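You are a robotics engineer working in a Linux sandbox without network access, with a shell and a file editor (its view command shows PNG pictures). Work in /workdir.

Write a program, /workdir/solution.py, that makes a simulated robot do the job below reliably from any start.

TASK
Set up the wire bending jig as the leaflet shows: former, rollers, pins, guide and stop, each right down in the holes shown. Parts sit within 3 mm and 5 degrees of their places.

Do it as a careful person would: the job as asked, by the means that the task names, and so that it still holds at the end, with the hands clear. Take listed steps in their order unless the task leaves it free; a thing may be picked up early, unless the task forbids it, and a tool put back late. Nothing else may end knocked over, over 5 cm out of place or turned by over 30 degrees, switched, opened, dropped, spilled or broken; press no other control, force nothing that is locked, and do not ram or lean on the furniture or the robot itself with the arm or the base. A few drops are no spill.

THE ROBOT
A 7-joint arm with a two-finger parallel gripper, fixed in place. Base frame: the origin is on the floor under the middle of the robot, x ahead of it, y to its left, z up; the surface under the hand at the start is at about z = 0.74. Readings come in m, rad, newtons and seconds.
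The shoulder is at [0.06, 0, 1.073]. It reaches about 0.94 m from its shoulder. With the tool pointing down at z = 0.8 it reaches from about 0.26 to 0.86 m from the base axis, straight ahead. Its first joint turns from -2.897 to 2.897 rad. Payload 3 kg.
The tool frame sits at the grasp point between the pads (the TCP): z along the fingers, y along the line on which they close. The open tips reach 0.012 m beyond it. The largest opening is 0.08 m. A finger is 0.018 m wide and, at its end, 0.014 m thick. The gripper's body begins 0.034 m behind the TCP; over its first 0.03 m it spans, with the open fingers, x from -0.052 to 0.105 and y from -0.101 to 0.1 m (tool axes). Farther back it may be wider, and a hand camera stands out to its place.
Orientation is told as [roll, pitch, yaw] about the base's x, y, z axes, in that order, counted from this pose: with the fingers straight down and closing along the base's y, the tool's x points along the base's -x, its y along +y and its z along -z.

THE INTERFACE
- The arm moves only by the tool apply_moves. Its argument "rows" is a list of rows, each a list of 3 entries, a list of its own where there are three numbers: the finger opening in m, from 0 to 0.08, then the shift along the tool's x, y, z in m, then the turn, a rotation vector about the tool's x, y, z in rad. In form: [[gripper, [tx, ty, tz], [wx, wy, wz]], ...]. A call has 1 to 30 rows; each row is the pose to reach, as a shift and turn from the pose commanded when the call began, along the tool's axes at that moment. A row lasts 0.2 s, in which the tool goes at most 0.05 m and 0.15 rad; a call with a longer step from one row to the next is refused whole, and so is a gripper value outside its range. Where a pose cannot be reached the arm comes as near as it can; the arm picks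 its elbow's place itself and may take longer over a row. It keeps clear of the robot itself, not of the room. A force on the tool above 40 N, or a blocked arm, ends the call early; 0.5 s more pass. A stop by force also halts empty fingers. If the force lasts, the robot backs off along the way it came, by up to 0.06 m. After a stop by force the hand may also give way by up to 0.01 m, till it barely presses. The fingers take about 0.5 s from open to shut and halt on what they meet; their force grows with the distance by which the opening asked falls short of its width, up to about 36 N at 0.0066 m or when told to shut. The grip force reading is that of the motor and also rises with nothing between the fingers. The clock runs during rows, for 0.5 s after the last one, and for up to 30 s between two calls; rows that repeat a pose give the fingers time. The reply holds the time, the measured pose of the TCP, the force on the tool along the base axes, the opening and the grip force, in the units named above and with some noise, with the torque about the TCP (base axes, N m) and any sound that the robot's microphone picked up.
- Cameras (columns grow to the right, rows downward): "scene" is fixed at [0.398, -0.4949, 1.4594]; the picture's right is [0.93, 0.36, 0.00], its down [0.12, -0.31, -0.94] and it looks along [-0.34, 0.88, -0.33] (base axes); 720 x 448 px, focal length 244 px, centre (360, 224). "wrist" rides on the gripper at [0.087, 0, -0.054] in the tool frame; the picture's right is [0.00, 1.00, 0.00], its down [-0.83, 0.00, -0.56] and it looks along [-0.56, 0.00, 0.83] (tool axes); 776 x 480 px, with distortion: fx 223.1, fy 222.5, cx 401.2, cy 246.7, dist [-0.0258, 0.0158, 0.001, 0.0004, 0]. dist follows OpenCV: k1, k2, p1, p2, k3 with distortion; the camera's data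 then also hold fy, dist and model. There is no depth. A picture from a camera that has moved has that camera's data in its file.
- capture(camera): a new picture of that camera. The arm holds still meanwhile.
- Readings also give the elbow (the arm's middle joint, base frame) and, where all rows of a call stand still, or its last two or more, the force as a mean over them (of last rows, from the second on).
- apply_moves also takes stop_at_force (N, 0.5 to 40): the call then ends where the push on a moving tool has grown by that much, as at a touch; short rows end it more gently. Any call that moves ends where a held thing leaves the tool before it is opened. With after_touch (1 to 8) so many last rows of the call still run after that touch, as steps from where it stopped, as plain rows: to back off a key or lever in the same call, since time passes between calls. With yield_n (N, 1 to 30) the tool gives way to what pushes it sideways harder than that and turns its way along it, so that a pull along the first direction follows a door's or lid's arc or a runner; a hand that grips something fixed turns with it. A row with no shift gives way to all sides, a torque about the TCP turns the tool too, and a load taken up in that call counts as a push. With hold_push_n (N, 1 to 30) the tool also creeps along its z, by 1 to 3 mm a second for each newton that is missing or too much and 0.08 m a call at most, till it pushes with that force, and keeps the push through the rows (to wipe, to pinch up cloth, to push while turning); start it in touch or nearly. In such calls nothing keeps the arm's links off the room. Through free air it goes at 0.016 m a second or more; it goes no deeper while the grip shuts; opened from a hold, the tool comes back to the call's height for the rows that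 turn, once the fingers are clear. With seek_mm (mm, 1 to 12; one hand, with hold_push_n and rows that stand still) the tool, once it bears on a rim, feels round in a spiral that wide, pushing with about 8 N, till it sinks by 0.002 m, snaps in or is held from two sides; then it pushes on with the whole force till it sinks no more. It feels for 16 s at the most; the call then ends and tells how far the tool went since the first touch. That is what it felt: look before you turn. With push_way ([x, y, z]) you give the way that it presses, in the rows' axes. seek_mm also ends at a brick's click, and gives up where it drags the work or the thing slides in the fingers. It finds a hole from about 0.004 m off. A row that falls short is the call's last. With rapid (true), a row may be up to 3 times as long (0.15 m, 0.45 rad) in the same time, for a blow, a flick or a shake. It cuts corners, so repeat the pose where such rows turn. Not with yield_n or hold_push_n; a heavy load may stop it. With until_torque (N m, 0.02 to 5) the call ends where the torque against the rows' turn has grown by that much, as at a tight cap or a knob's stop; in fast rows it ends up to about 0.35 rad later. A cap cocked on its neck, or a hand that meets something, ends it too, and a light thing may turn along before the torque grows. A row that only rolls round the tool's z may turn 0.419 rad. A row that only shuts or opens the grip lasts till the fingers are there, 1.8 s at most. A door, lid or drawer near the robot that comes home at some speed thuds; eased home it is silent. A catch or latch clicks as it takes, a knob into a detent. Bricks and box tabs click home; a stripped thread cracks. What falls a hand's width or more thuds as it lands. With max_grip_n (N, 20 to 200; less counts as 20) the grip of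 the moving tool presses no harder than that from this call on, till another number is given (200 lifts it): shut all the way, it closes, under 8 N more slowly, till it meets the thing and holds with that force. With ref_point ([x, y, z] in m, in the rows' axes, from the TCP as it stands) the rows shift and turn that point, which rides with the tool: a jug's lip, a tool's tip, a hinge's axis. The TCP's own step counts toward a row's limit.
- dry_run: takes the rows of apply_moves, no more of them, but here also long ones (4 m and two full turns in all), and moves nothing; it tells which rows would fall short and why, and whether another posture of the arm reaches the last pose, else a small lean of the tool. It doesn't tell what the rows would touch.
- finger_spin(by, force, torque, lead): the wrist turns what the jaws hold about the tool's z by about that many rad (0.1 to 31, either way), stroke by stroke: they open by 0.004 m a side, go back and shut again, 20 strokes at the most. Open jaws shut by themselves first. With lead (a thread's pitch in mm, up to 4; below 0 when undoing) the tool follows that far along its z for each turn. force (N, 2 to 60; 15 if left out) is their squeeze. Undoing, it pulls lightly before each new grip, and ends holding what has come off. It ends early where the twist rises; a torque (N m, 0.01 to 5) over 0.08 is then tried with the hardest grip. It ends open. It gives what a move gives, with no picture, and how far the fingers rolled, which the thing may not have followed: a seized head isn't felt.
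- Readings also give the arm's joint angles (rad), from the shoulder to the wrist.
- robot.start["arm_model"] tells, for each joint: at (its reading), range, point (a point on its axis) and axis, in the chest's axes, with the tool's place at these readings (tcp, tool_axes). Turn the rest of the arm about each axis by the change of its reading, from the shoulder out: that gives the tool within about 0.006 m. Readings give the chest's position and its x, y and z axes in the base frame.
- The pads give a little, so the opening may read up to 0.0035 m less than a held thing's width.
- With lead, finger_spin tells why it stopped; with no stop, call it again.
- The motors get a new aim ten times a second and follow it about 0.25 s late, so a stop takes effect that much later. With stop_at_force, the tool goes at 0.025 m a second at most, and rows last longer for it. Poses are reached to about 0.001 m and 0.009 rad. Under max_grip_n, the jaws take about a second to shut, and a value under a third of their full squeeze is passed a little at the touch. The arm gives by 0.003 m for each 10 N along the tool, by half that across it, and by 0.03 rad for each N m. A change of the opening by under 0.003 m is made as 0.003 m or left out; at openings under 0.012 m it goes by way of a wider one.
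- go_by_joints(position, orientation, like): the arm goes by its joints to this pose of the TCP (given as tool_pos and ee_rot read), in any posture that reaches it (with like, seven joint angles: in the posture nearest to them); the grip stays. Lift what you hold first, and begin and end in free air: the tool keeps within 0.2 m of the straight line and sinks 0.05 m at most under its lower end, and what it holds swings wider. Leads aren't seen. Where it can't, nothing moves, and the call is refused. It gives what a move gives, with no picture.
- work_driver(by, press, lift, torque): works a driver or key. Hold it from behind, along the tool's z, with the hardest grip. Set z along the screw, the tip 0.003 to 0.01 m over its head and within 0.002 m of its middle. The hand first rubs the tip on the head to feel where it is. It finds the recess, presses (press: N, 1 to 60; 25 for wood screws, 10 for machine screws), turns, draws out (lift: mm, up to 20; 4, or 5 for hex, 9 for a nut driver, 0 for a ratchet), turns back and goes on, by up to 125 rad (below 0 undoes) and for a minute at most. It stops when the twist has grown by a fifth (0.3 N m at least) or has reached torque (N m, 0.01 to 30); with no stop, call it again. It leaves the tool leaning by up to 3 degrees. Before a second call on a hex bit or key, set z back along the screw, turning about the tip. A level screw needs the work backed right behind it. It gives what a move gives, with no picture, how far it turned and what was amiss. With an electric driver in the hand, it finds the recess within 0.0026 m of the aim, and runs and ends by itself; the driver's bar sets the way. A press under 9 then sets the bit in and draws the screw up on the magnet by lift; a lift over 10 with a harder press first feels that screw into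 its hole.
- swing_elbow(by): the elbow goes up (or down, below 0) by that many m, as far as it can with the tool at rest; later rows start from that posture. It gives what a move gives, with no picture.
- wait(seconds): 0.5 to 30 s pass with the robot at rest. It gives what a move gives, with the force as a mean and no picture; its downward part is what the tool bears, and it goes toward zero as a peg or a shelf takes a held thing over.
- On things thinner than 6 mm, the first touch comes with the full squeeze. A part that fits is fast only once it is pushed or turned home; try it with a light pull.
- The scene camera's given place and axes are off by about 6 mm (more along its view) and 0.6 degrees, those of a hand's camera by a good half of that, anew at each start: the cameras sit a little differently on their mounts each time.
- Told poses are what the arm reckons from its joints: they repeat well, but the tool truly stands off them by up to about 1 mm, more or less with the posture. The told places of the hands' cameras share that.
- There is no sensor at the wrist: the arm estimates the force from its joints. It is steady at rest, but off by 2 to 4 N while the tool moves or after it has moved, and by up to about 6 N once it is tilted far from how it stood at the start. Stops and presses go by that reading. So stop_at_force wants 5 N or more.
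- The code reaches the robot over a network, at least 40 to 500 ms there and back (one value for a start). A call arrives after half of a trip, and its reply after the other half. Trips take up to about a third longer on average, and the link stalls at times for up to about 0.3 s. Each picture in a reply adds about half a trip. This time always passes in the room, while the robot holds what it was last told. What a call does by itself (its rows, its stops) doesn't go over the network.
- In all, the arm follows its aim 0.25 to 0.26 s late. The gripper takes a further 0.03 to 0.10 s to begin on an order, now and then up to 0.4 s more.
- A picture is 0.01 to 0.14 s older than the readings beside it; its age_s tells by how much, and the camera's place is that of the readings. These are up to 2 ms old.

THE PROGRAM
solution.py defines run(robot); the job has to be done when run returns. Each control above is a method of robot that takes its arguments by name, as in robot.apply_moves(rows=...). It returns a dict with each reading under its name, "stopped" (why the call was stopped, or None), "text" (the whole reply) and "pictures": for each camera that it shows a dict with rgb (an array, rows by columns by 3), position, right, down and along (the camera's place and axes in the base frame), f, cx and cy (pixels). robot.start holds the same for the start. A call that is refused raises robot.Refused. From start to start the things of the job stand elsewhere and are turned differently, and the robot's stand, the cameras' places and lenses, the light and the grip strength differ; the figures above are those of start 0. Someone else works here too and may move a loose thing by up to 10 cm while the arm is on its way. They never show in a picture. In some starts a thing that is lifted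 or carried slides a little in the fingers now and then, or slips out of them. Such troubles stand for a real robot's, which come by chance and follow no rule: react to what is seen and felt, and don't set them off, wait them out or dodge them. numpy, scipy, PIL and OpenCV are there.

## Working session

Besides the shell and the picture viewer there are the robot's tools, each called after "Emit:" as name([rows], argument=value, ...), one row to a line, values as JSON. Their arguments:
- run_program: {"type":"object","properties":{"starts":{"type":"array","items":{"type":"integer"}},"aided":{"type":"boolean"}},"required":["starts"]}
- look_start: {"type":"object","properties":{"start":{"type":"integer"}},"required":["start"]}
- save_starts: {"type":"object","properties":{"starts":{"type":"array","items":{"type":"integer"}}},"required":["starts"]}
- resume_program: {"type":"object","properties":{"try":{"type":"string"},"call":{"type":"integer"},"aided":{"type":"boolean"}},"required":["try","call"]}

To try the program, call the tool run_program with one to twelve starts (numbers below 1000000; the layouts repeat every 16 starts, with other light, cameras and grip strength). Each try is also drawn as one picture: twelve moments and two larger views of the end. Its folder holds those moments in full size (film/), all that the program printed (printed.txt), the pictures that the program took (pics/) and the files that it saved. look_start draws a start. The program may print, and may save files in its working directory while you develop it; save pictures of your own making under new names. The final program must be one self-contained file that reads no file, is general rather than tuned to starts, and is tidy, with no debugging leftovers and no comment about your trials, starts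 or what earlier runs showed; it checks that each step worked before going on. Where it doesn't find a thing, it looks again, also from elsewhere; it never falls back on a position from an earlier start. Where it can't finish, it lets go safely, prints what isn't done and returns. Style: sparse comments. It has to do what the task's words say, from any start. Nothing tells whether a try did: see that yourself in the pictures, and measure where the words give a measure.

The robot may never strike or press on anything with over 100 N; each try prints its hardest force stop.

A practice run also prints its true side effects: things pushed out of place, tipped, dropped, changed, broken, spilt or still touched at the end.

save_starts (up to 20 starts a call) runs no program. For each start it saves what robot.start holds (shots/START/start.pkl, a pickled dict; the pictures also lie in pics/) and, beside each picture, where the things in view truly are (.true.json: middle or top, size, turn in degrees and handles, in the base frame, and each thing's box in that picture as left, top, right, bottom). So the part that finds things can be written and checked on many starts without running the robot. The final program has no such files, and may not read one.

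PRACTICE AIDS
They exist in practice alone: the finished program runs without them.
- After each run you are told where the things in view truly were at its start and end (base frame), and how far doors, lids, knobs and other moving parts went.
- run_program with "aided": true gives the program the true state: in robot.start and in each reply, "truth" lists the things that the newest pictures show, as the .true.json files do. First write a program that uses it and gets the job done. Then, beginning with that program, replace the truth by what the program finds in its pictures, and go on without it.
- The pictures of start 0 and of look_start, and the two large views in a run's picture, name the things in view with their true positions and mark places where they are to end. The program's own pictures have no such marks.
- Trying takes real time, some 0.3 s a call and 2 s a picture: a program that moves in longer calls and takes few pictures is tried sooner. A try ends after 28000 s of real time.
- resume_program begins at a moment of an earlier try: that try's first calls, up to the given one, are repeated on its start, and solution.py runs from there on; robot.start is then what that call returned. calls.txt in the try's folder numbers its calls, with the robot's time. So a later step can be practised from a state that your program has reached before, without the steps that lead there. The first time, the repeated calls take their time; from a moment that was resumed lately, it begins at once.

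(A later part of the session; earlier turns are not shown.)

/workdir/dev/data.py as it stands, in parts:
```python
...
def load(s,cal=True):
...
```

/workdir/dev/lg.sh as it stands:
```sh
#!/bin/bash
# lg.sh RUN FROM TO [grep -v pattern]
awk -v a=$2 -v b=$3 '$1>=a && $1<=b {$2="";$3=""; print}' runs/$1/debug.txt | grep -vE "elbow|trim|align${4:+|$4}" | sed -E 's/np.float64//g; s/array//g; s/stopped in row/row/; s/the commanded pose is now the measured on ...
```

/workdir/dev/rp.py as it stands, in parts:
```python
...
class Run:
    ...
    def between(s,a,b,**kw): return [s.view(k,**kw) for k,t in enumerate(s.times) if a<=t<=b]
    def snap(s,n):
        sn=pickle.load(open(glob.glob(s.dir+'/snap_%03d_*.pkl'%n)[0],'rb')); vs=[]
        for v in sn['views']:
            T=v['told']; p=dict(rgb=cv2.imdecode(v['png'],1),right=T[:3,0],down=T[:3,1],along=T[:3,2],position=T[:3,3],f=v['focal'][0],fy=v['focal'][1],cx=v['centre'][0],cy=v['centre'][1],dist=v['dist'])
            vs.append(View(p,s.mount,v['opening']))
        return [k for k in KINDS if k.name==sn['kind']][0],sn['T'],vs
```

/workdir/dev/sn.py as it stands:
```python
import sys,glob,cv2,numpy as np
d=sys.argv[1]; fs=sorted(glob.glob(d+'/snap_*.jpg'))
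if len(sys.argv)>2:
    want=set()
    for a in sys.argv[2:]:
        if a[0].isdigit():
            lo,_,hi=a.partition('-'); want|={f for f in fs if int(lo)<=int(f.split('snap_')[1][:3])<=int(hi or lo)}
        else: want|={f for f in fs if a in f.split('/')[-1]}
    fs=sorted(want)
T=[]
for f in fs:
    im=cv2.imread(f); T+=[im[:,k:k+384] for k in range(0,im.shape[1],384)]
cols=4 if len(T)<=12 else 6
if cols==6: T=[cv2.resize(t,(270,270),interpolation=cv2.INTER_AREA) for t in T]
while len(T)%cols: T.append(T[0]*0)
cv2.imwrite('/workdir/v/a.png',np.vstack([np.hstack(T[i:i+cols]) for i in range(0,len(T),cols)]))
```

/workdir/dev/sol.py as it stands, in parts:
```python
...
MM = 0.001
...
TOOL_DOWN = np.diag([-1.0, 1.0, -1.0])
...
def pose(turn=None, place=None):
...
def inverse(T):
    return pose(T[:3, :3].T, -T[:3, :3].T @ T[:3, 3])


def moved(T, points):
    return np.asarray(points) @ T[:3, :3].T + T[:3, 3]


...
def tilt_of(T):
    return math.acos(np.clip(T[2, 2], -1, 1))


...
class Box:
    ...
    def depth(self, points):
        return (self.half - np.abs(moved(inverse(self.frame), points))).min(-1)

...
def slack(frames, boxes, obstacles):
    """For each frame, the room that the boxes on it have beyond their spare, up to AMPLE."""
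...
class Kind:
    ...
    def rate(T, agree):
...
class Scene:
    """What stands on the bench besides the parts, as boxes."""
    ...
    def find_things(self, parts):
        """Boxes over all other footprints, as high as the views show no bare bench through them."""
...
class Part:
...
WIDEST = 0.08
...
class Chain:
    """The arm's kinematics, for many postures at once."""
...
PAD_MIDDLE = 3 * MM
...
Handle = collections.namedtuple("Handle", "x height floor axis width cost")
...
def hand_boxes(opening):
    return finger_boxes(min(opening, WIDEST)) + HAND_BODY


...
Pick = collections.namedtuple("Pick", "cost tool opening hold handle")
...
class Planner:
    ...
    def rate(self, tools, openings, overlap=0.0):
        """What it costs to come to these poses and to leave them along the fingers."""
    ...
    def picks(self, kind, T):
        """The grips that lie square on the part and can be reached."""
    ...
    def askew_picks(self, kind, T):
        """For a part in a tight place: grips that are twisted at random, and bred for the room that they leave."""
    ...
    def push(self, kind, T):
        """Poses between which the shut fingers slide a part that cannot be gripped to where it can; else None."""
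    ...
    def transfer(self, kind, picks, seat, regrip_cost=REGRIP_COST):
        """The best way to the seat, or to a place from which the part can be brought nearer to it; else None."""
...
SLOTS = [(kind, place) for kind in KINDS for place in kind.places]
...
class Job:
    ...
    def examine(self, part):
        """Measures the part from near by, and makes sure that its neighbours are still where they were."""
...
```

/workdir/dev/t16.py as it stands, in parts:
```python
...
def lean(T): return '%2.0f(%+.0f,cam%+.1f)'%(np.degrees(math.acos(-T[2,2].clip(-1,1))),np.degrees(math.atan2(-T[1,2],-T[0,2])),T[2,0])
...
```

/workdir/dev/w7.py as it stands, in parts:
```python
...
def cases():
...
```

Emit:
run_program(starts=[0,2,3,5,6,8,10,11,13,14])

```text
start 0: the program ran to its end; ended at 823 s after 418 calls; force stops 0; side effects: none; picture: runs/022_start0/film.png
truly, at the start (base frame, m): bow former middle [0.839, 0.437, 0.764], turned 88.0 degrees; brass roller middle [0.773, 0.263, 0.755], turned 94.0 degrees; brass roller middle [0.688, 0.345, 0.762], turned -140.0 degrees; bending pin middle [0.465, 0.355, 0.764], turned 145.0 degrees; bending pin middle [0.578, 0.336, 0.764], turned -151.0 degrees; wire guide middle [0.61, 0.405, 0.765], turned -90.0 degrees; stop block middle [0.356, 0.355, 0.761], turned 134.0 degrees
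truly, at the end (base frame, m): bow former middle [0.625, 0.029, 0.77], turned -90.0 degrees; brass roller middle [0.675, -0.013, 0.77], turned 162.0 degrees; brass roller middle [0.575, -0.013, 0.77], turned 152.0 degrees; bending pin middle [0.6, -0.063, 0.77], turned 100.0 degrees; bending pin middle [0.65, -0.063, 0.77], turned 166.0 degrees; wire guide middle [0.663, -0.113, 0.767], turned 180.0 degrees; stop block middle [0.588, -0.138, 0.767], turned 0.0 degrees; feeder cone middle [0.545, -0.235, 0.757], turned -90.0 degrees; mesh tube middle [0.655, -0.235, 0.795], turned -90.0 degrees
Looking again: the former is not in the fingers as it should be
Looking again: forced drop
The jig is set up.

start 2: the program ran to its end; ended at 993 s after 509 calls; force stops 0; side effects: none; picture: runs/022_start2/film.png
truly, at the start (base frame, m): bow former middle [0.685, 0.16, 0.768], turned -90.0 degrees; brass roller middle [0.663, -0.069, 0.755], turned 169.0 degrees; brass roller middle [0.635, 0.036, 0.768], turned -90.0 degrees; bending pin middle [0.475, 0.095, 0.764], turned -71.0 degrees; bending pin middle [0.561, -0.065, 0.764], turned 153.0 degrees; wire guide middle [0.616, 0.095, 0.761], turned 4.0 degrees; stop block middle [0.74, 0.216, 0.761], turned -168.0 degrees; scrap tray middle [0.51, 0.355, 0.752], turned -90.0 degrees
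truly, at the end (base frame, m): bow former middle [0.625, -0.221, 0.77], turned -89.0 degrees; brass roller middle [0.675, -0.263, 0.77], turned -96.0 degrees; brass roller middle [0.575, -0.263, 0.77], turned 21.0 degrees; bending pin middle [0.6, -0.313, 0.77], turned -111.0 degrees; bending pin middle [0.65, -0.313, 0.77], turned 127.0 degrees; wire guide middle [0.662, -0.363, 0.767], turned 180.0 degrees; stop block middle [0.588, -0.388, 0.767], turned 0.0 degrees; feeder cone middle [0.545, -0.485, 0.757], turned -90.0 degrees; mesh tube middle [0.655, -0.485, 0.795], turned -90.0 degrees
Looking again: forced drop
Looking again: forced drop
Looking again: forced drop
Looking again: forced drop
The jig is set up.

start 3: the program ran to its end; ended at 1189 s after 568 calls; force stops 0; side effects: none; picture: runs/022_start3/film.png
truly, at the start (base frame, m): bow former middle [0.685, 0.36, 0.768], turned -90.0 degrees; brass roller middle [0.777, 0.197, 0.755], turned -79.0 degrees; brass roller middle [0.599, 0.294, 0.764], turned -82.0 degrees; bending pin middle [0.621, 0.151, 0.764], turned 40.0 degrees; bending pin middle [0.674, 0.1, 0.764], turned 122.0 degrees; wire guide middle [0.61, 0.355, 0.765], turned -90.0 degrees; stop block middle [0.886, 0.332, 0.761], turned -28.0 degrees; feeder cone middle [0.545, -0.285, 0.757], turned -90.0 degrees; mesh tube middle [0.655, -0.285, 0.795], turned -90.0 degrees
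truly, at the end (base frame, m): bow former middle [0.625, -0.021, 0.77], turned -90.0 degrees; brass roller middle [0.575, -0.063, 0.77], turned -76.0 degrees; brass roller middle [0.675, -0.063, 0.77], turned -133.0 degrees; bending pin middle [0.6, -0.113, 0.77], turned -39.0 degrees; bending pin middle [0.65, -0.113, 0.77], turned 85.0 degrees; wire guide middle [0.662, -0.163, 0.767], turned 180.0 degrees; stop block middle [0.587, -0.188, 0.767], turned -180.0 degrees; feeder cone middle [0.545, -0.285, 0.757], turned -90.0 degrees; mesh tube middle [0.655, -0.285, 0.795], turned -90.0 degrees
Looking again: forced drop
Looking again: the roller is not where it was
Looking again: forced drop
Looking again: forced drop
Looking again: forced drop
The jig is set up.

start 5: the program ran to its end; ended at 1266 s after 637 calls; force stops 0; side effects: none; picture: runs/022_start5/film.png
truly, at the start (base frame, m): bow former middle [0.775, 0.323, 0.763], turned 139.0 degrees; brass roller middle [0.796, 0.124, 0.764], turned -157.0 degrees; brass roller middle [0.658, 0.042, 0.755], turned -11.0 degrees; bending pin middle [0.566, 0.004, 0.764], turned 85.0 degrees; bending pin middle [0.615, 0.108, 0.768], turned -90.0 degrees; wire guide middle [0.654, 0.319, 0.763], turned -77.0 degrees; stop block middle [0.493, -0.068, 0.761], turned 142.0 degrees; feeder cone middle [0.595, -0.385, 0.757], turned -90.0 degrees; mesh tube middle [0.705, -0.385, 0.795], turned -90.0 degrees
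truly, at the end (base frame, m): bow former middle [0.675, -0.121, 0.77], turned -91.0 degrees; brass roller middle [0.625, -0.163, 0.77], turned -157.0 degrees; brass roller middle [0.725, -0.163, 0.77], turned 168.0 degrees; bending pin middle [0.7, -0.213, 0.77], turned 70.0 degrees; bending pin middle [0.65, -0.213, 0.77], turned -113.0 degrees; wire guide middle [0.713, -0.263, 0.767], turned -180.0 degrees; stop block middle [0.638, -0.288, 0.767], turned 0.0 degrees; feeder cone middle [0.595, -0.385, 0.757], turned -90.0 degrees; mesh tube middle [0.705, -0.385, 0.795], turned -90.0 degrees
Looking again: forced drop
Looking again: forced drop
Looking again: the former is not where it was
Looking again: forced drop
Looking again: stopped in row 10: the held thing left the tool; the commanded pose is
Looking again: forced drop
Looking again: stopped in row 6: the held thing left the tool; the commanded pose is 
Looking again: stopped in row 4: the held thing left the tool; the commanded pose is 
The jig is set up.

start 6: the program ran to its end; ended at 1075 s after 543 calls; force stops 0; side effects: none; picture: runs/022_start6/film.png
truly, at the start (base frame, m): bow former middle [0.685, 0.36, 0.768], turned -90.0 degrees; brass roller middle [0.7, 0.167, 0.764], turned -33.0 degrees; brass roller middle [0.667, 0.296, 0.76], turned 124.0 degrees; bending pin middle [0.542, 0.299, 0.758], turned -168.0 degrees; bending pin middle [0.381, 0.188, 0.764], turned -64.0 degrees; wire guide middle [0.643, 0.43, 0.761], turned -45.0 degrees; stop block middle [0.758, 0.26, 0.761], turned 61.0 degrees; scrap tray middle [0.51, 0.555, 0.752], turned -90.0 degrees; wing nut middle [0.395, 0.701, 0.937], turned -90.0 degrees
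truly, at the end (base frame, m): bow former middle [0.625, -0.021, 0.77], turned -90.0 degrees; brass roller middle [0.675, -0.063, 0.77], turned -147.0 degrees; brass roller middle [0.575, -0.063, 0.77], turned 140.0 degrees; bending pin middle [0.6, -0.113, 0.77], turned 92.0 degrees; bending pin middle [0.65, -0.113, 0.77], turned -92.0 degrees; wire guide middle [0.663, -0.163, 0.767], turned 180.0 degrees; stop block middle [0.587, -0.188, 0.767], turned 0.0 degrees; feeder cone middle [0.545, -0.285, 0.757], turned -90.0 degrees; mesh tube middle [0.655, -0.285, 0.795], turned -90.0 degrees
Looking again: the roller is not where it was
Looking again: forced drop
Looking again: forced drop
Looking again: forced drop
Looking again: forced drop
The jig is set up.

start 8: the program ran to its end; ended at 1782 s after 1163 calls; force stops 0; side effects: none; picture: runs/022_start8/film.png
truly, at the start (base frame, m): bow former middle [0.685, 0.26, 0.768], turned -90.0 degrees; brass roller middle [0.722, 0.011, 0.764], turned -130.0 degrees; brass roller middle [0.635, 0.136, 0.768], turned -90.0 degrees; bending pin middle [0.41, 0.139, 0.764], turned -114.0 degrees; bending pin middle [0.581, 0.052, 0.764], turned -175.0 degrees; wire guide middle [0.61, 0.255, 0.765], turned -90.0 degrees; stop block middle [0.876, 0.225, 0.761], turned 31.0 degrees
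truly, at the end (base frame, m): bow former middle [0.625, -0.121, 0.77], turned -90.0 degrees; brass roller middle [0.675, -0.163, 0.77], turned -141.0 degrees; brass roller middle [0.575, -0.163, 0.77], turned -90.0 degrees; bending pin middle [0.6, -0.213, 0.77], turned -157.0 degrees; bending pin middle [0.65, -0.213, 0.77], turned 101.0 degrees; wire guide middle [0.663, -0.263, 0.767], turned 180.0 degrees; stop block middle [0.952, 0.275, 0.761], turned -144.0 degrees; scrap tray middle [0.51, 0.455, 0.752], turned -90.0 degrees; door rail middle [0.395, 0.69, 0.916], turned -90.0 degrees; rusty mesh middle [0.395, 0.69, 0.84], turned -90.0 degrees; hutch door frame middle [0.386, 0.69, 0.841], turned -90.0 degrees
Looking again: forced drop
Looking again: forced drop
Looking again: forced drop
Looking again: the stop could not be gripped where it lay
Looking again: the stop could not be gripped where it lay
Looking again: the stop could not be gripped where it lay
Looking again: the stop could not be gripped where it lay
Looking again: the stop could not be gripped where it lay
Looking again: the stop could not be gripped where it lay
Looking again: the stop could not be gripped where it lay
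Looking again: the stop could not be gripped where it lay
Looking again: the stop could not be gripped where it lay
Looking again: the stop could not be gripped where it lay
Looking again: the stop could not be gripped where it lay
Looking again: the stop could not be gripped where it lay
Looking again: the stop could not be gripped where it lay
Looking again: the stop could not be gripped where it lay
Looking again: the stop could not be gripped where it lay
Looking again: the stop could not be gripped where it lay
Looking again: the stop could not be gripped where it lay
Looking again: the stop could not be gripped where it lay
Looking again: the stop could not be gripped where it lay
Looking again: the stop could not be gripped where it lay
Looking again: the stop could not be gripped where it lay
Looking again: the stop could not be gripped where it lay
Looking again: there is no room to look from
Looking again: the stop could not be gripped where it lay
Looking again: the stop could not be gripped where it lay
Looking again: the stop could not be gripped where it lay
Looking again: the stop could not be gripped where it lay
Looking again: the stop could not be gripped where it lay
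Looking again: the stop could not be gripped where it lay
Not done: stop

start 10: the program ran to its end; ended at 934 s after 514 calls; force stops 0; side effects: none; picture: runs/022_start10/film.png
truly, at the start (base frame, m): bow former middle [0.735, 0.41, 0.768], turned -90.0 degrees; brass roller middle [0.75, 0.286, 0.768], turned -90.0 degrees; brass roller middle [0.662, 0.196, 0.755], turned -171.0 degrees; bending pin middle [0.535, 0.383, 0.747], turned -89.0 degrees; bending pin middle [0.528, 0.24, 0.764], turned -118.0 degrees; wire guide middle [0.66, 0.405, 0.765], turned -90.0 degrees; stop block middle [0.808, 0.275, 0.761], turned 48.0 degrees; wing nut middle [0.445, 0.751, 0.937], turned -90.0 degrees; scrap tray middle [0.56, 0.605, 0.752], turned -90.0 degrees
truly, at the end (base frame, m): bow former middle [0.675, 0.029, 0.77], turned -90.0 degrees; brass roller middle [0.625, -0.013, 0.77], turned -90.0 degrees; brass roller middle [0.725, -0.013, 0.77], turned 91.0 degrees; bending pin middle [0.65, -0.063, 0.77], turned 160.0 degrees; bending pin middle [0.7, -0.063, 0.77], turned -153.0 degrees; wire guide middle [0.713, -0.113, 0.767], turned -180.0 degrees; stop block middle [0.637, -0.138, 0.767], turned 0.0 degrees; feeder cone middle [0.595, -0.235, 0.757], turned -90.0 degrees; mesh tube middle [0.705, -0.235, 0.795], turned -90.0 degrees
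Looking again: forced drop
Looking again: forced drop
Looking again: forced drop
Looking again: forced drop
The jig is set up.

start 11: the program ran to its end; ended at 928 s after 494 calls; force stops 0; side effects: none; picture: runs/022_start11/film.png
truly, at the start (base frame, m): bow former middle [0.747, 0.196, 0.765], turned 161.0 degrees; brass roller middle [0.74, 0.058, 0.764], turned 127.0 degrees; brass roller middle [0.596, 0.059, 0.764], turned -142.0 degrees; bending pin middle [0.565, 0.158, 0.768], turned -90.0 degrees; bending pin middle [0.47, -0.047, 0.764], turned 75.0 degrees; wire guide middle [0.636, 0.195, 0.757], turned -180.0 degrees; stop block middle [0.481, 0.107, 0.75], turned -91.0 degrees
truly, at the end (base frame, m): bow former middle [0.625, -0.121, 0.77], turned -90.0 degrees; brass roller middle [0.675, -0.163, 0.77], turned 110.0 degrees; brass roller middle [0.575, -0.163, 0.77], turned -148.0 degrees; bending pin middle [0.6, -0.213, 0.77], turned -128.0 degrees; bending pin middle [0.65, -0.213, 0.77], turned 55.0 degrees; wire guide middle [0.663, -0.263, 0.767], turned 0.0 degrees; stop block middle [0.587, -0.288, 0.767], turned 180.0 degrees; feeder cone middle [0.545, -0.385, 0.757], turned -90.0 degrees; mesh tube middle [0.655, -0.385, 0.795], turned -90.0 degrees
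Looking again: forced drop
Looking again: forced drop
Looking again: forced drop
Looking again: forced drop
The jig is set up.

start 13: the program ran to its end; ended at 2650 s after 1551 calls; force stops 0; side effects: none; picture: runs/022_start13/film.png
truly, at the start (base frame, m): bow former middle [0.735, 0.36, 0.768], turned -90.0 degrees; brass roller middle [0.732, 0.162, 0.764], turned -143.0 degrees; brass roller middle [0.601, 0.075, 0.764], turned 145.0 degrees; bending pin middle [0.437, 0.165, 0.764], turned 3.0 degrees; bending pin middle [0.488, 0.189, 0.764], turned -46.0 degrees; wire guide middle [0.649, 0.293, 0.757], turned 0.0 degrees; stop block middle [0.421, 0.373, 0.761], turned -126.0 degrees; scrap tray middle [0.56, 0.555, 0.752], turned -90.0 degrees; wing nut middle [0.445, 0.701, 0.937], turned -90.0 degrees
truly, at the end (base frame, m): bow former middle [0.675, -0.021, 0.77], turned -90.0 degrees; brass roller middle [0.782, 0.159, 0.755], turned -46.0 degrees; brass roller middle [0.725, -0.063, 0.77], turned 166.0 degrees; bending pin middle [0.65, -0.113, 0.77], turned -34.0 degrees; bending pin middle [0.7, -0.113, 0.77], turned -70.0 degrees; wire guide middle [0.713, -0.163, 0.767], turned 0.0 degrees; stop block middle [0.638, -0.188, 0.767], turned -180.0 degrees
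Looking again: forced drop
Looking again: stopped in row 10: the held thing left the tool; the commanded pose is
Looking again: the roller could not be gripped where it lay
Looking again: the roller could not be gripped where it lay
Looking again: the roller could not be gripped where it lay
Looking again: the roller could not be gripped where it lay
Looking again: the roller could not be gripped where it lay
Looking again: the roller could not be gripped where it lay
Looking again: the roller could not be gripped where it lay
Looking again: the roller could not be gripped where it lay
Looking again: the roller could not be gripped where it lay
Looking again: the roller could not be gripped where it lay
Looking again: forced drop
Looking again: stopped in row 4: the held thing left the tool; the commanded pose is 
Looking again: forced drop
Looking again: forced drop
Looking again: the roller could not be gripped where it lay
Looking again: the roller could not be gripped where it lay
Looking again: the roller could not be gripped where it lay
Looking again: the roller could not be gripped where it lay
Looking again: the roller could not be gripped where it lay
Looking again: the roller could not be gripped where it lay
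Looking again: the roller could not be gripped where it lay
Looking again: the roller could not be gripped where it lay
Looking again: the roller could not be gripped where it lay
Looking again: the roller could not be gripped where it lay
Looking again: the roller could not be gripped where it lay
Looking again: the roller could not be gripped where it lay
Looking again: the roller could not be gripped where it lay
Looking again: the roller could not be gripped where it lay
Looking again: the roller could not be gripped where it lay
Looking again: the roller could not be gripped where it lay
Looking again: the roller could not be gripped where it lay
Looking again: the roller could not be gripped where it lay
Looking again: the roller could not be gripped where it lay
Looking again: the roller could not be gripped where it lay
Not done: roller

start 14: the program ran to its end; ended at 914 s after 492 calls; force stops 0; side effects: none; picture: runs/022_start14/film.png
truly, at the start (base frame, m): bow former middle [0.735, 0.36, 0.768], turned -90.0 degrees; brass roller middle [0.75, 0.236, 0.768], turned -90.0 degrees; brass roller middle [0.647, 0.153, 0.755], turned 173.0 degrees; bending pin middle [0.474, 0.189, 0.764], turned -167.0 degrees; bending pin middle [0.571, 0.101, 0.764], turned -22.0 degrees; wire guide middle [0.66, 0.355, 0.765], turned -90.0 degrees; stop block middle [0.627, 0.105, 0.761], turned -84.0 degrees; feeder cone middle [0.595, -0.285, 0.757], turned -90.0 degrees; mesh tube middle [0.705, -0.285, 0.795], turned -90.0 degrees
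truly, at the end (base frame, m): bow former middle [0.675, -0.021, 0.77], turned -89.0 degrees; brass roller middle [0.725, -0.063, 0.77], turned -130.0 degrees; brass roller middle [0.625, -0.063, 0.77], turned 108.0 degrees; bending pin middle [0.65, -0.113, 0.77], turned 152.0 degrees; bending pin middle [0.7, -0.113, 0.77], turned -36.0 degrees; wire guide middle [0.713, -0.163, 0.767], turned -180.0 degrees; stop block middle [0.637, -0.188, 0.767], turned 180.0 degrees; feeder cone middle [0.595, -0.285, 0.757], turned -90.0 degrees; mesh tube middle [0.705, -0.285, 0.795], turned -90.0 degrees
Looking again: forced drop
Looking again: forced drop
Looking again: forced drop
Looking again: forced drop
The jig is set up.
```

```bash
cd /workdir; grep -nE "stop|FORCED|nudged" runs/022_start8/debug.txt | grep -v sight | sed -E 's/np.float64//g; s/array//g; s/ +/ /g' | cut -c1-260 | head -24; echo; W=220 dev/lg.sh 022_start13 150 600 "sight|lag|  off" | head -40
```

```text
5: 27.6 2 38 off ((0.0076078777370529056), (0.004999998799999356)) stopped in row 14: the force on the tool
23: 53.2 7 92 survey [('guide', [0.612, 0.255, 0.772], 7), ('stop', [0.876, 0.222, 0.767], 0), ('roller', [0.635, 0.135, 0.774], 0), ('roller', [0.723, 0.009, 0.77], 0), ('former', [0.686, 0.259, 0.765], 0), ('pin', [0.408, 0.139, 0.77], 0), ('pin', [0.581, 0.
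33: 111.5 12 176 off ((0.008632197578615743), (0.0028402344415628424)) stopped in row 16: the force on the tool
34: 111.5 12 176 insert former stopped in row 16: the force o [-0.674 0.214 0.837] [0.4, -0.1, -2.7]
45: 166.4 15 251 off ((0.006603048430784242), (0.004577729080961372)) stopped in row 18: the force on the tool
46: 166.4 15 251 insert roller stopped in row 18: the force o [ 0.452 -0.339 -0.806] [-1.0, -0.6, 0.2]
57: 221.1 18 322 off ((0.006654637189694347), (0.002411983136633517)) stopped in row 17: the force on the tool
58: 221.1 18 322 insert roller stopped in row 17: the force o [ 0.158 0.246 -0.798] [-0.5, 0.2, 1.4]
65: 274.2 22 389 FORCED DROP [ 0.65 -0.213 0.845] [ 0.006 -0.004 -1. ]
73: 303.6 24 433 survey [('guide', [0.61, 0.254, 0.773], 0), ('pin', [0.649, -0.215, 0.777], 0), ('stop', [0.875, 0.223, 0.768], 0), ('pin', [0.409, 0.139, 0.77], 0)]
85: 377.9 29 517 off ((0.007331160365785376), (0.0038346673113819206)) stopped in row 17: the force on the tool
86: 377.9 29 517 insert pin stopped in row 17: the force o [-0.171 0.289 -0.906] [-0.1, 1.3, 1.5]
93: 416.5 32 561 FORCED DROP [0.611 0.239 0.88 ] [-0. -0.002 -1. ]
98: 448.4 34 598 survey [('guide', [0.612, 0.239, 0.785], 0), ('stop', [0.876, 0.222, 0.767], 0)]
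108: 509.9 37 663 off ((0.0073908661474395435), (0.0005362767405843602)) stopped in row 18: the force on the tool
109: 509.9 37 663 insert guide stopped in row 18: the force o [-0.138 -0.461 -0.922] [-1.4, -0.4, -0.3]
111: 525.8 39 683 examine stop fit 0.96 (([876.544, 223.883, 754.306]), 'tilt 0.0')
112: 525.8 44 689 PLAN stop askew_picks cost 3.52 (0, 25, 0, 'x', 43.4, 0.2) z [ 0.435 -0.389 -0.812] goal [ 0.676 -0.101 0.76 ] tilt 0 True z [ 0.561 -0.003 -0.827]
120: 552.0 45 713 FORCED DROP [0.872 0.228 0.849] [ 0.432 -0.392 -0.812]
124: 586.8 46 753 survey [('stop', [0.952, 0.272, 0.754], 180)]
125: 597.5 47 764 examine stop fit 0.91 (([953.53 , 274.644, 769.234]), 'tilt 180.0')
126: 597.5 49 766 RETRY the stop could not be gripped where it lay
133: 631.0 50 805 survey [('stop', [0.952, 0.273, 0.754], 180)]
134: 640.6 51 815 examine stop fit 0.92 (([951.791, 274.733, 770.508]), 'tilt 180.0')

157.5 examine former fit 0.93 (([694.621, 160.109, 767.52 ]), 'tilt 117.2')
157.5 PLAN former picks cost 13.40 (0, 24, 12.6, 'round', 21.6, 0) z [0.105 0.523 -0.846] goal [0.462 0.012 0.762] tilt 90 False z [-0.087 0. -0.996]
167.9 last look agree 0.84 fit 0.97 [-0.24 0.886 -0.047]
174.5 closed None width 21.3/21.6 21.9 [-0.5, 1.0, -2.1] [0.114 -0.272 -0.242]
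177.2 RETRY row 10: the held thing left the tool; 
206.1 survey [('guide', [0.65, 0.288, 0.763], 47), ('stop', [0.422, 0.372, 0.768], 0), ('pin', [0.489, 0.189, 0.77], 0), ('pin', [0.438, 0.164, 0.77], 0), ('former', [0.697, 0.157, 0.768], 90), ('roller', [0.786, 0.163, 
225.7 examine former fit 0.83 (([698.055, 163.458, 763.523]), 'tilt 90.0')
225.7 PLAN former picks cost 1.72 (0, 24, 12.6, 'round', 21.6, 0) z [0.122 0.696 -0.707] goal [0.676 -0.026 0.761] tilt 0 True z [-0.001 -0.707 -0.707]
244.6 last look agree 0.65 fit 0.75 [-0.142 0.8 0.042]
250.8 closed None width 21.3/21.6 21.5 [-1.9, 0.1, -2.5] [0.168 -0.264 0.082]
253.4 hand score 1.87 fit 0.76 [-1.042 -0.099 0.084] [0. 0.006 -0.01 ] width 21.3
260.8 hand score 2.73 fit 0.94 [-0.654 -0.136 0.199] [-0.002 0. -0.002] width 21.3
265.6 insert former row 7: the force on [-0.836 0.408 12.372] [-0.6, 1.8, -0.7]
269.0 SEEK [-0.436 1.808 -1.128] [0.6, 0.5, -2.0] row 5: it sank and bears again, or is held from two sides; 
272.7 sits former agree 0.82 fit 0.88 [-0.11 -0.03 0.664] tilt 0.6
295.0 examine roller fit 0.96 (([601.281, 74.808, 753.767]), 'tilt 0.0')
295.0 PLAN roller picks cost 0.13 (0, 25, 14.4, 'round', 15.7, 0.1) z [0. -0. -1.] goal [0.726 -0.063 0.761] tilt 0 True z [0. 0. -1.]
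308.2 last look agree 0.95 fit 0.97 [0.051 0.074 -0.022]
314.3 closed None width 15.4/15.7 21.4 [0.8, 0.2, 0.0] [-0.326 -0.386 -0.145]
317.0 hand score 2.89 fit 0.97 [-0.046 0.098 -0.435] [0. -0.001 0. ] width 15.4
324.9 hand score 2.67 fit 0.94 [-0.061 0.07 0.063] [0. -0.001 0. ] width 15.7
331.8 insert roller row 17: the force o [0.143 -0.152 -0.47 ] [-1.4, 0.8, -0.6]
335.5 sits roller agree 0.82 fit 0.93 [-0.074 -0.236 -0.591] tilt 0.2
362.0 examine roller fit 0.88 (([777.438, 150.134, 760.36 ]), 'tilt 110.1')
362.0 RETRY the roller could not be gripped where it lay
396.1 survey [('guide', [0.65, 0.288, 0.763], 47), ('stop', [0.421, 0.372, 0.768], 0), ('pin', [0.489, 0.189, 0.77], 0), ('pin', [0.438, 0.164, 0.77], 0), ('roller', [0.785, 0.163, 0.753], 111)]
422.6 examine roller fit 0.89 (([777.173, 150.343, 760.221]), 'tilt 109.7')
422.6 RETRY the roller could not be gripped where it lay
453.2 survey [('guide', [0.65, 0.288, 0.763], 47), ('stop', [0.422, 0.372, 0.768], 0), ('pin', [0.489, 0.189, 0.77], 0), ('pin', [0.438, 0.165, 0.771], 0), ('roller', [0.786, 0.163, 0.753], 111)]
480.7 examine roller fit 0.92 (([777.35 , 150.278, 760.089]), 'tilt 110.5')
480.7 RETRY the roller could not be gripped where it lay
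511.6 survey [('guide', [0.65, 0.288, 0.763], 47), ('stop', [0.421, 0.373, 0.768], 0), ('pin', [0.489, 0.189, 0.77], 0), ('pin', [0.438, 0.165, 0.77], 0), ('roller', [0.786, 0.163, 0.753], 111)]
535.3 examine roller fit 0.90 (([777.289, 150.221, 760.25 ]), 'tilt 110.0')
535.3 RETRY the roller could not be gripped where it lay
567.6 survey [('guide', [0.65, 0.288, 0.763], 47), ('stop', [0.421, 0.372, 0.768], 0), ('pin', [0.489, 0.189, 0.77], 0), ('pin', [0.438, 0.164, 0.771], 0), ('roller', [0.786, 0.163, 0.753], 111)]
596.5 examine roller fit 0.90 (([777.55 , 150.129, 760.417]), 'tilt 110.4')
596.5 RETRY the roller could not be gripped where it lay
```

View /workdir/runs/022_start8/film.png

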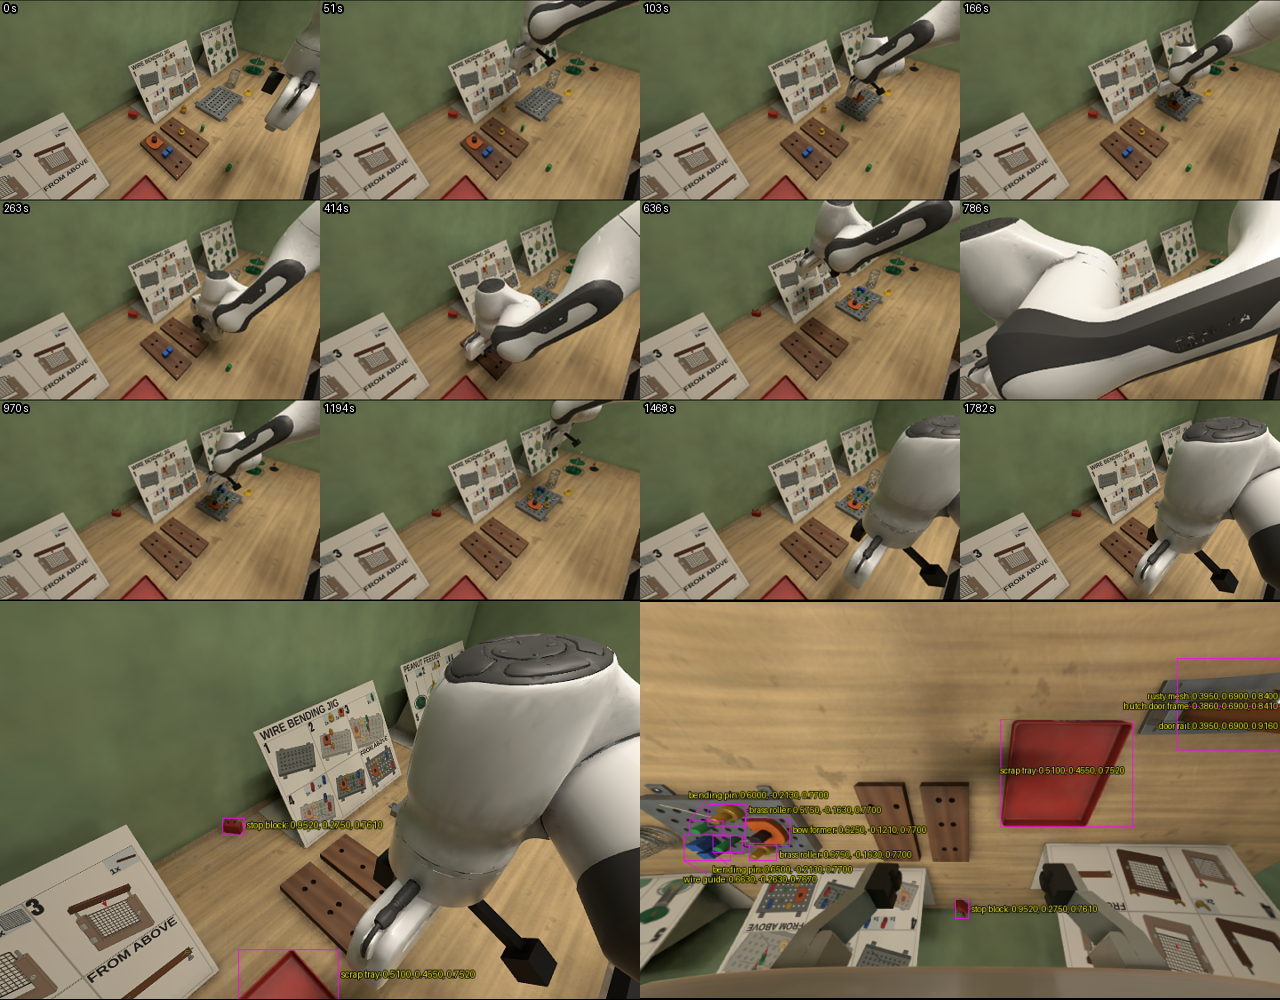

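View /workdir/runs/022_start13/film.png

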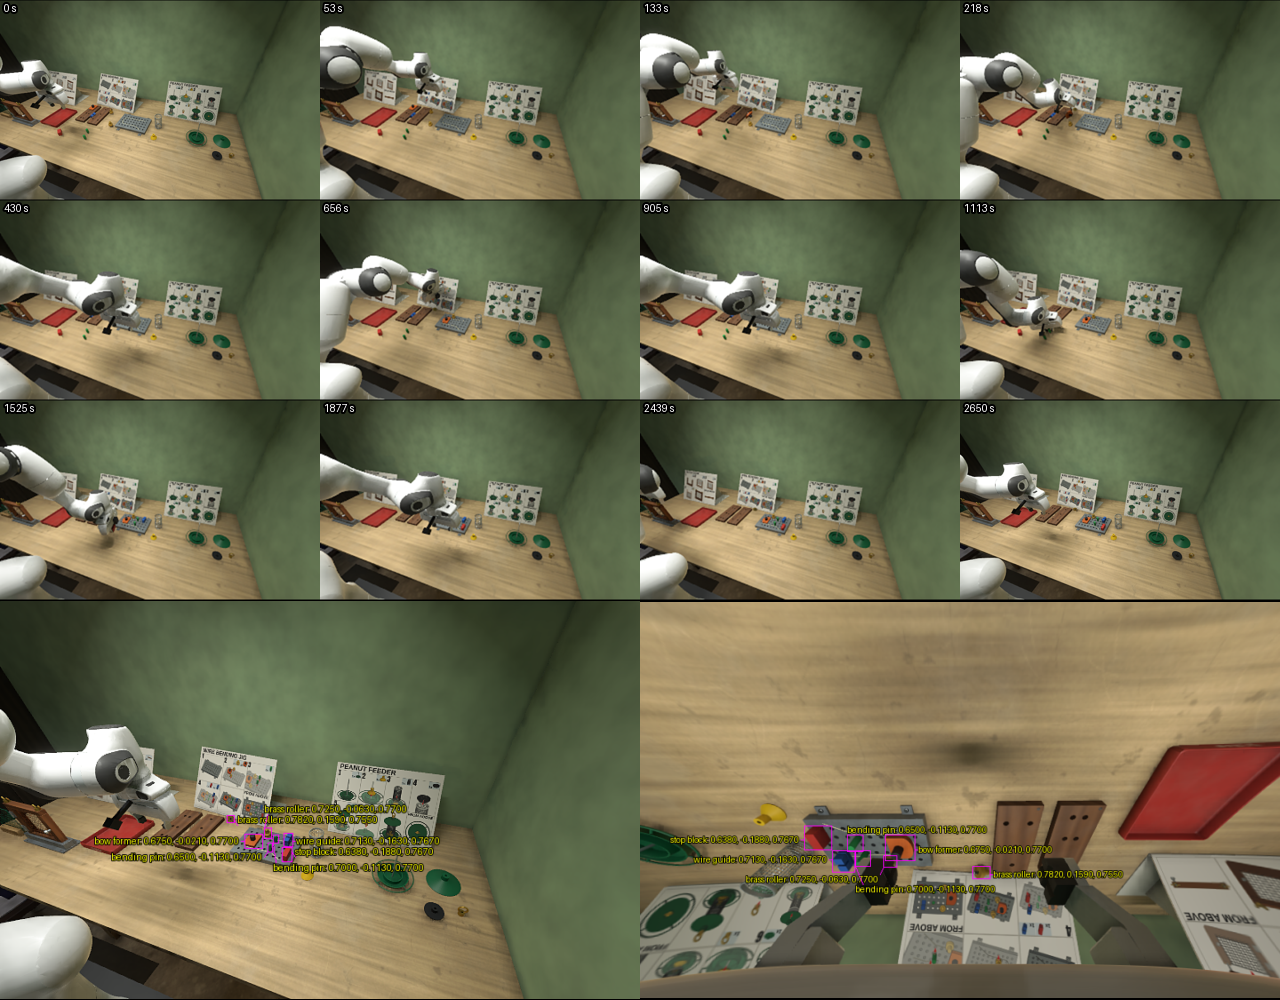

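```bash
cd /workdir; python dev/sn.py runs/022_start13 $(ls runs/022_start13 | grep examine.jpg | sed -n 6p | cut -c6-8 | sed 's/^0*//')-$(ls runs/022_start13 | grep examine.jpg | sed -n 8p | cut -c6-8| sed 's/^0*//'); cat > dev/w17.py <<'E'
from rp import *
import time
def case13():
    R=Run('022_start13'); vs=R.between(363,396)
    sc=Scene(R.plate,vs)
    n=int(sorted(glob.glob(R.dir+'/snap_*examine.pkl'))[6].split('_')[-2]); kind,T,_=R.snap(n)
    start=pickle.load(open(glob.glob('shots/*/start.pkl')[0],'rb'))
    others=[Part(k,R.plate@pl) for k,pl in SLOTS[:2]]
    sc.find_things(others+[Part(kind,T)])
    return 13,None,sc,Planner(Chain(start),sc,others,np.random.default_rng(0)),kind,T,R.plate@SLOTS[2][1]
if __name__=='__main__':
    s,_,sc,pl,kind,T,seat=case13(); print(kind.name,T)
    for b in sc.leaflets: print(moved(b.frame,-b.half*[1,1,1]),moved(b.frame,b.half*[-1,1,-1]), -b.depth(moved(T,kind.skin)).max())
E
python dev/w17.py
```

```text
roller [[ 0.116  -0.8696  0.4799  0.7774]
 [-0.4547  0.383   0.8041  0.1503]
 [-0.8831 -0.3114 -0.351   0.7601]
 [ 0.      0.      0.      1.    ]]
[0.7306 0.558  0.74  ] [0.7303 0.921  0.74  ] 0.3756110342959497
[ 0.7883 -0.0264  0.74  ] [0.8247 0.3993 0.74  ] 0.007742204003206979
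[ 0.8419 -0.4919  0.74  ] [ 0.846  -0.2699  0.74  ] 0.4053194691773346
```

View /workdir/v/a.png

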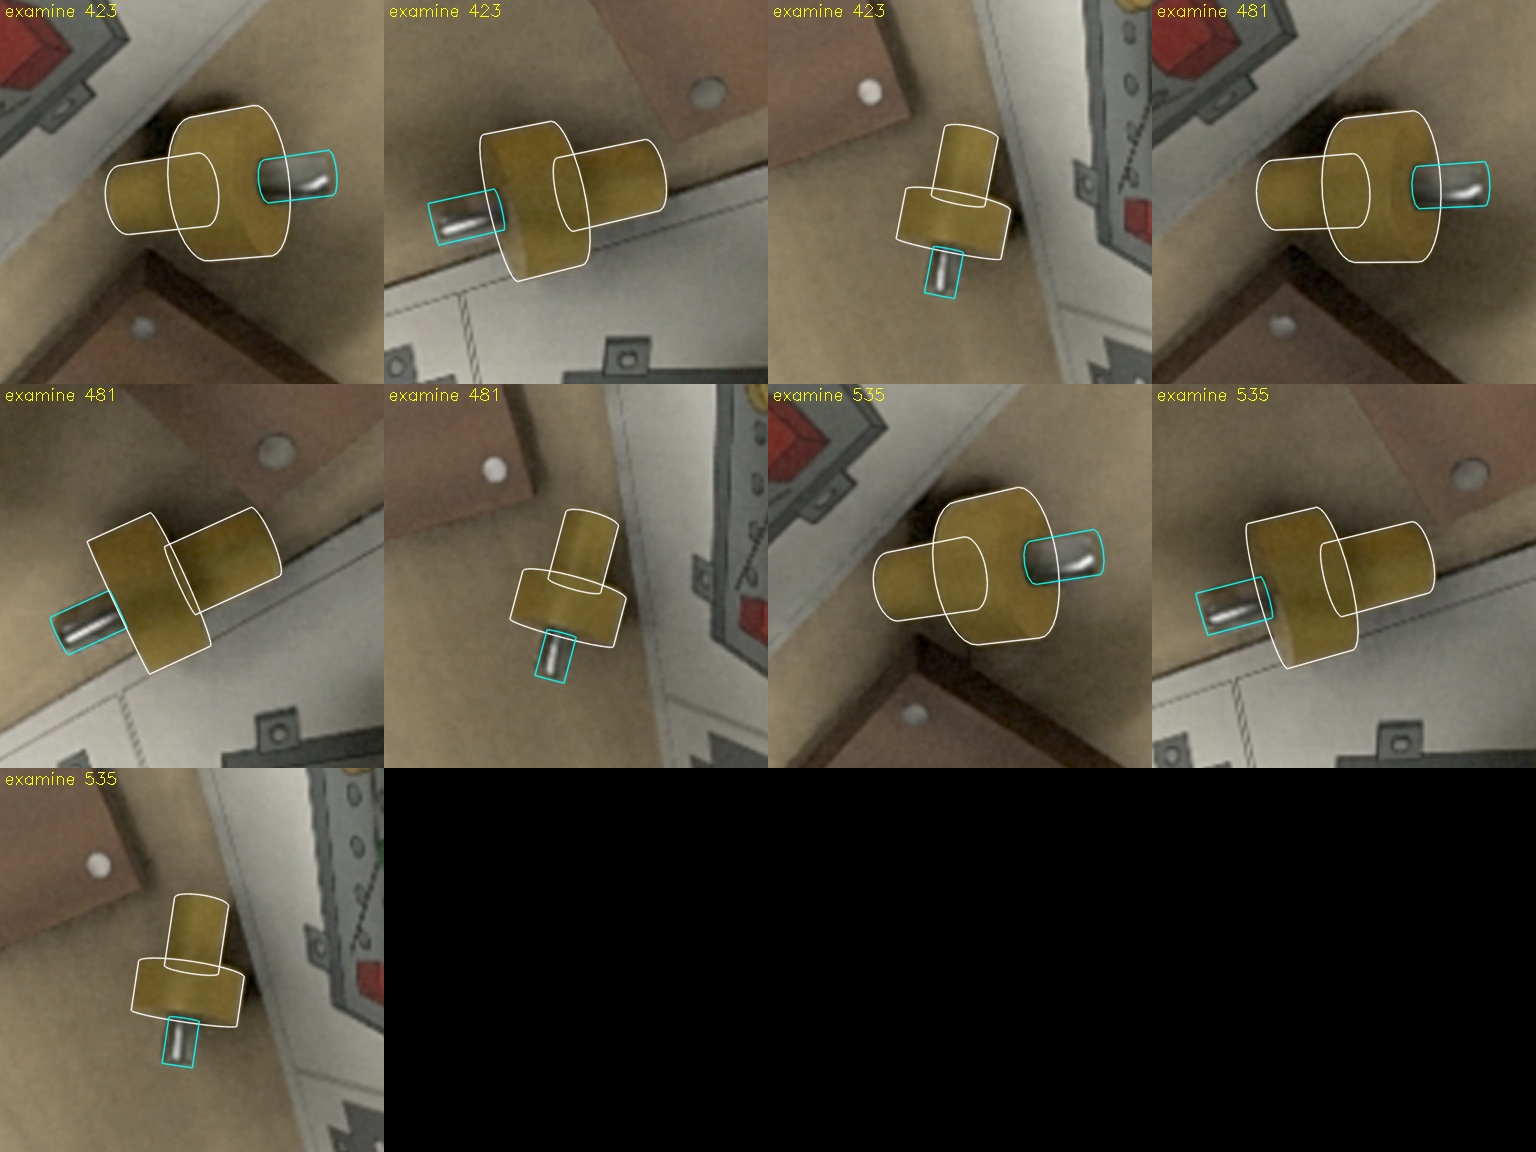

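```bash
cd /workdir; cp /tmp/old_fails_1.pkl /tmp/fails_11.pkl; cp /tmp/old_fails_2.pkl /tmp/fails_12.pkl; cat > dev/w18.py <<'E'
from w7 import *
from w17 import case13
def pinches(self, kind, T):
    points, found = moved(T, kind.skin), []
    angles = self.chance.uniform([-0.4, -1.2, -math.pi], [0.4, 1.2, math.pi], (8000, 3))
    for turn, spot in zip(Rotation.from_euler("xyz", angles).as_matrix() @ TOOL_DOWN, self.chance.choice(points, len(angles))):
        local = (points - spot) @ turn
        local = local[(np.abs(local[:, 0]) < 10 * MM) & (np.abs(local[:, 2]) < 10 * MM)]
        low, high = local[:, 1].min(), local[:, 1].max()
        touches = np.array([local[np.abs(local[:, 1] - side) < MM].mean(0) for side in (low, high)])[:, ::2]
        width = high - low
        if 12 * MM < width < WIDEST - 8 * MM and np.abs(touches).max() < 6.5 * MM and np.linalg.norm(np.diff(touches,axis=0)) < 0.35 * width:
            tool = pose(turn, spot) @ pose(None, [0, (low + high) / 2, -PAD_MIDDLE])
            found.append(Pick(30 * np.linalg.norm(moved(inverse(tool) @ T, kind.middle)[::2]), tool, 2 * round((width + 8 * MM) / 2, 3), inverse(tool) @ T, Handle(0, 0, 0, None, width / MM, 0)))
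    n=len(found)
    rated = self.rate(np.array([pick.tool for pick in found]), np.array([pick.opening for pick in found]))
    found=[pick._replace(cost=pick.cost + cost) for pick, cost in zip(found, rated) if np.isfinite(cost)]
    m=len(found)
    found=[pick for pick in found if slack(inverse(pick.hold), hand_boxes(pick.opening), kind.boxes)[0] > 0]
    return found,(n,m,len(found))
for s,D,sc,pl,kind,T,seat in itertools.chain([case13()],cases()):
    c=moved(T,kind.middle); P=pl.picks(kind,T); A=P or pl.askew_picks(kind,T)
    if A: print(s,kind.name,'has picks'); continue
    t0=time.time(); Q,n=pinches(pl,kind,T); t1=time.time()-t0; w=pl.transfer(kind,Q,None)
    print(s,kind.name,'t%.0f'%np.degrees(tilt_of(T)),'r %.2f'%np.hypot(*c[:2]),(c-sc.plate[:3,3]),'push',bool(pl.push(kind,T)),'pinch',n,'%.1fs'%t1,w and ('w%.0f'%w.pick.handle.width,lean(w.pick.tool),'c %.2f'%w.pick.cost,'-> t%.0f'%np.degrees(tilt_of(w.goal))),flush=True)
E
python dev/w18.py
```

```text
13 roller t111 r 0.80 [ 0.11  0.25 -0.01] push False pinch (1679, 15, 13) 0.4s ('w33', '25(+171,cam-0.2)', 'c 1.77', '-> t90')
17 guide has picks
17 stop t180 r 0.79 [ 0.1   0.08 -0.01] push True pinch (751, 24, 23) 0.5s ('w48', ' 6(-113,cam-0.0)', 'c 0.77', '-> t180')
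18 roller t111 r 0.76 [ 0.11  0.12 -0.01] push False pinch (1538, 15, 15) 0.5s ('w41', '21(+150,cam-0.4)', 'c 0.99', '-> t90')
19 former t90 r 0.76 [ 0.09 -0.16  0.01] push False pinch (912, 4, 4) 0.5s ('w12', '56(+95,cam+0.8)', 'c 1.60', '-> t90')
19 former t117 r 0.78 [0.16 0.13 0.01] push False pinch (732, 28, 10) 0.5s ('w66', '14(-166,cam+0.2)', 'c 1.03', '-> t90')
21 guide t90 r 0.87 [ 0.11 -0.19  0.  ] push False pinch (985, 0, 0) 0.4s None
23 roller t180 r 0.65 [-0.   -0.14 -0.  ] push False pinch (1760, 0, 0) 0.4s None
18 former has picks
18 roller t111 r 0.78 [ 0.04 -0.11  0.01] push True pinch (1573, 23, 23) 0.5s ('w34', '35(+138,cam-0.6)', 'c 1.30', '-> t90')
20 roller t111 r 0.90 [ 0.13 -0.2  -0.01] push False pinch (1523, 0, 0) 0.4s None
26 stop t90 r 1.02 [ 0.34 -0.12 -0.01] push False pinch (1256, 0, 0) 0.4s None
26 former t180 r 0.66 [-0.02  0.14  0.01] push True pinch (584, 61, 55) 0.5s ('w66', '29(+107,cam-0.5)', 'c 1.12', '-> t90')
28 roller t111 r 0.78 [ 0.15  0.1  -0.01] push False pinch (1661, 48, 42) 0.5s ('w41', '21(+153,cam-0.4)', 'c 0.65', '-> t90')
17 guide t90 r 0.91 [ 0.14 -0.17  0.  ] push False pinch (1015, 0, 0) 0.4s None
19 roller t180 r 0.81 [ 0.15 -0.13 -0.  ] push False pinch (1754, 1, 1) 0.4s ('w33', '17(+92,cam-0.0)', 'c 1.24', '-> t180')
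21 former has picks
21 roller t111 r 0.77 [ 0.09  0.13 -0.01] push True pinch (1596, 42, 39) 0.5s ('w41', '13(-177,cam-0.2)', 'c 0.78', '-> t90')
21 guide has picks
21 former t117 r 0.56 [-0.12  0.25  0.01] push False pinch (761, 80, 37) 0.5s ('w65', '23(-21,cam+0.4)', 'c 0.72', '-> t90')
21 stop has picks
23 pin has picks
23 former has picks
25 stop t180 r 0.70 [-0.01 -0.08  0.01] push True pinch (764, 5, 5) 0.4s ('w47', ' 4(+52,cam-0.1)', 'c 0.94', '-> t180')
25 pin t180 r 0.81 [ 0.07 -0.18 -0.  ] push False pinch (1950, 0, 0) 0.4s None
27 guide has picks
29 former has picks
29 guide t90 r 0.95 [ 0.27 -0.   -0.01] push False pinch (1274, 0, 0) 0.4s None
31 former t180 r 0.85 [ 0.11 -0.14  0.01] push False pinch (594, 3, 3) 0.4s ('w54', '33(+85,cam-0.5)', 'c 1.18', '-> t90')
31 roller has picks
25 guide t0 r 0.88 [ 0.14 -0.17  0.01] push False pinch (762, 0, 0) 0.4s None
28 pin t180 r 0.69 [-0.01 -0.14 -0.  ] push False pinch (1935, 3, 3) 0.5s ('w15', '26(+89,cam-0.4)', 'c 1.46', '-> t115')
29 roller t111 r 0.73 [0.06 0.07 0.01] push True pinch (1556, 50, 48) 0.5s ('w33', ' 5(-122,cam-0.1)', 'c 0.56', '-> t90')
30 pin t0 r 0.74 [ 0.02 -0.15  0.01] push False pinch (1894, 0, 0) 0.4s None
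```

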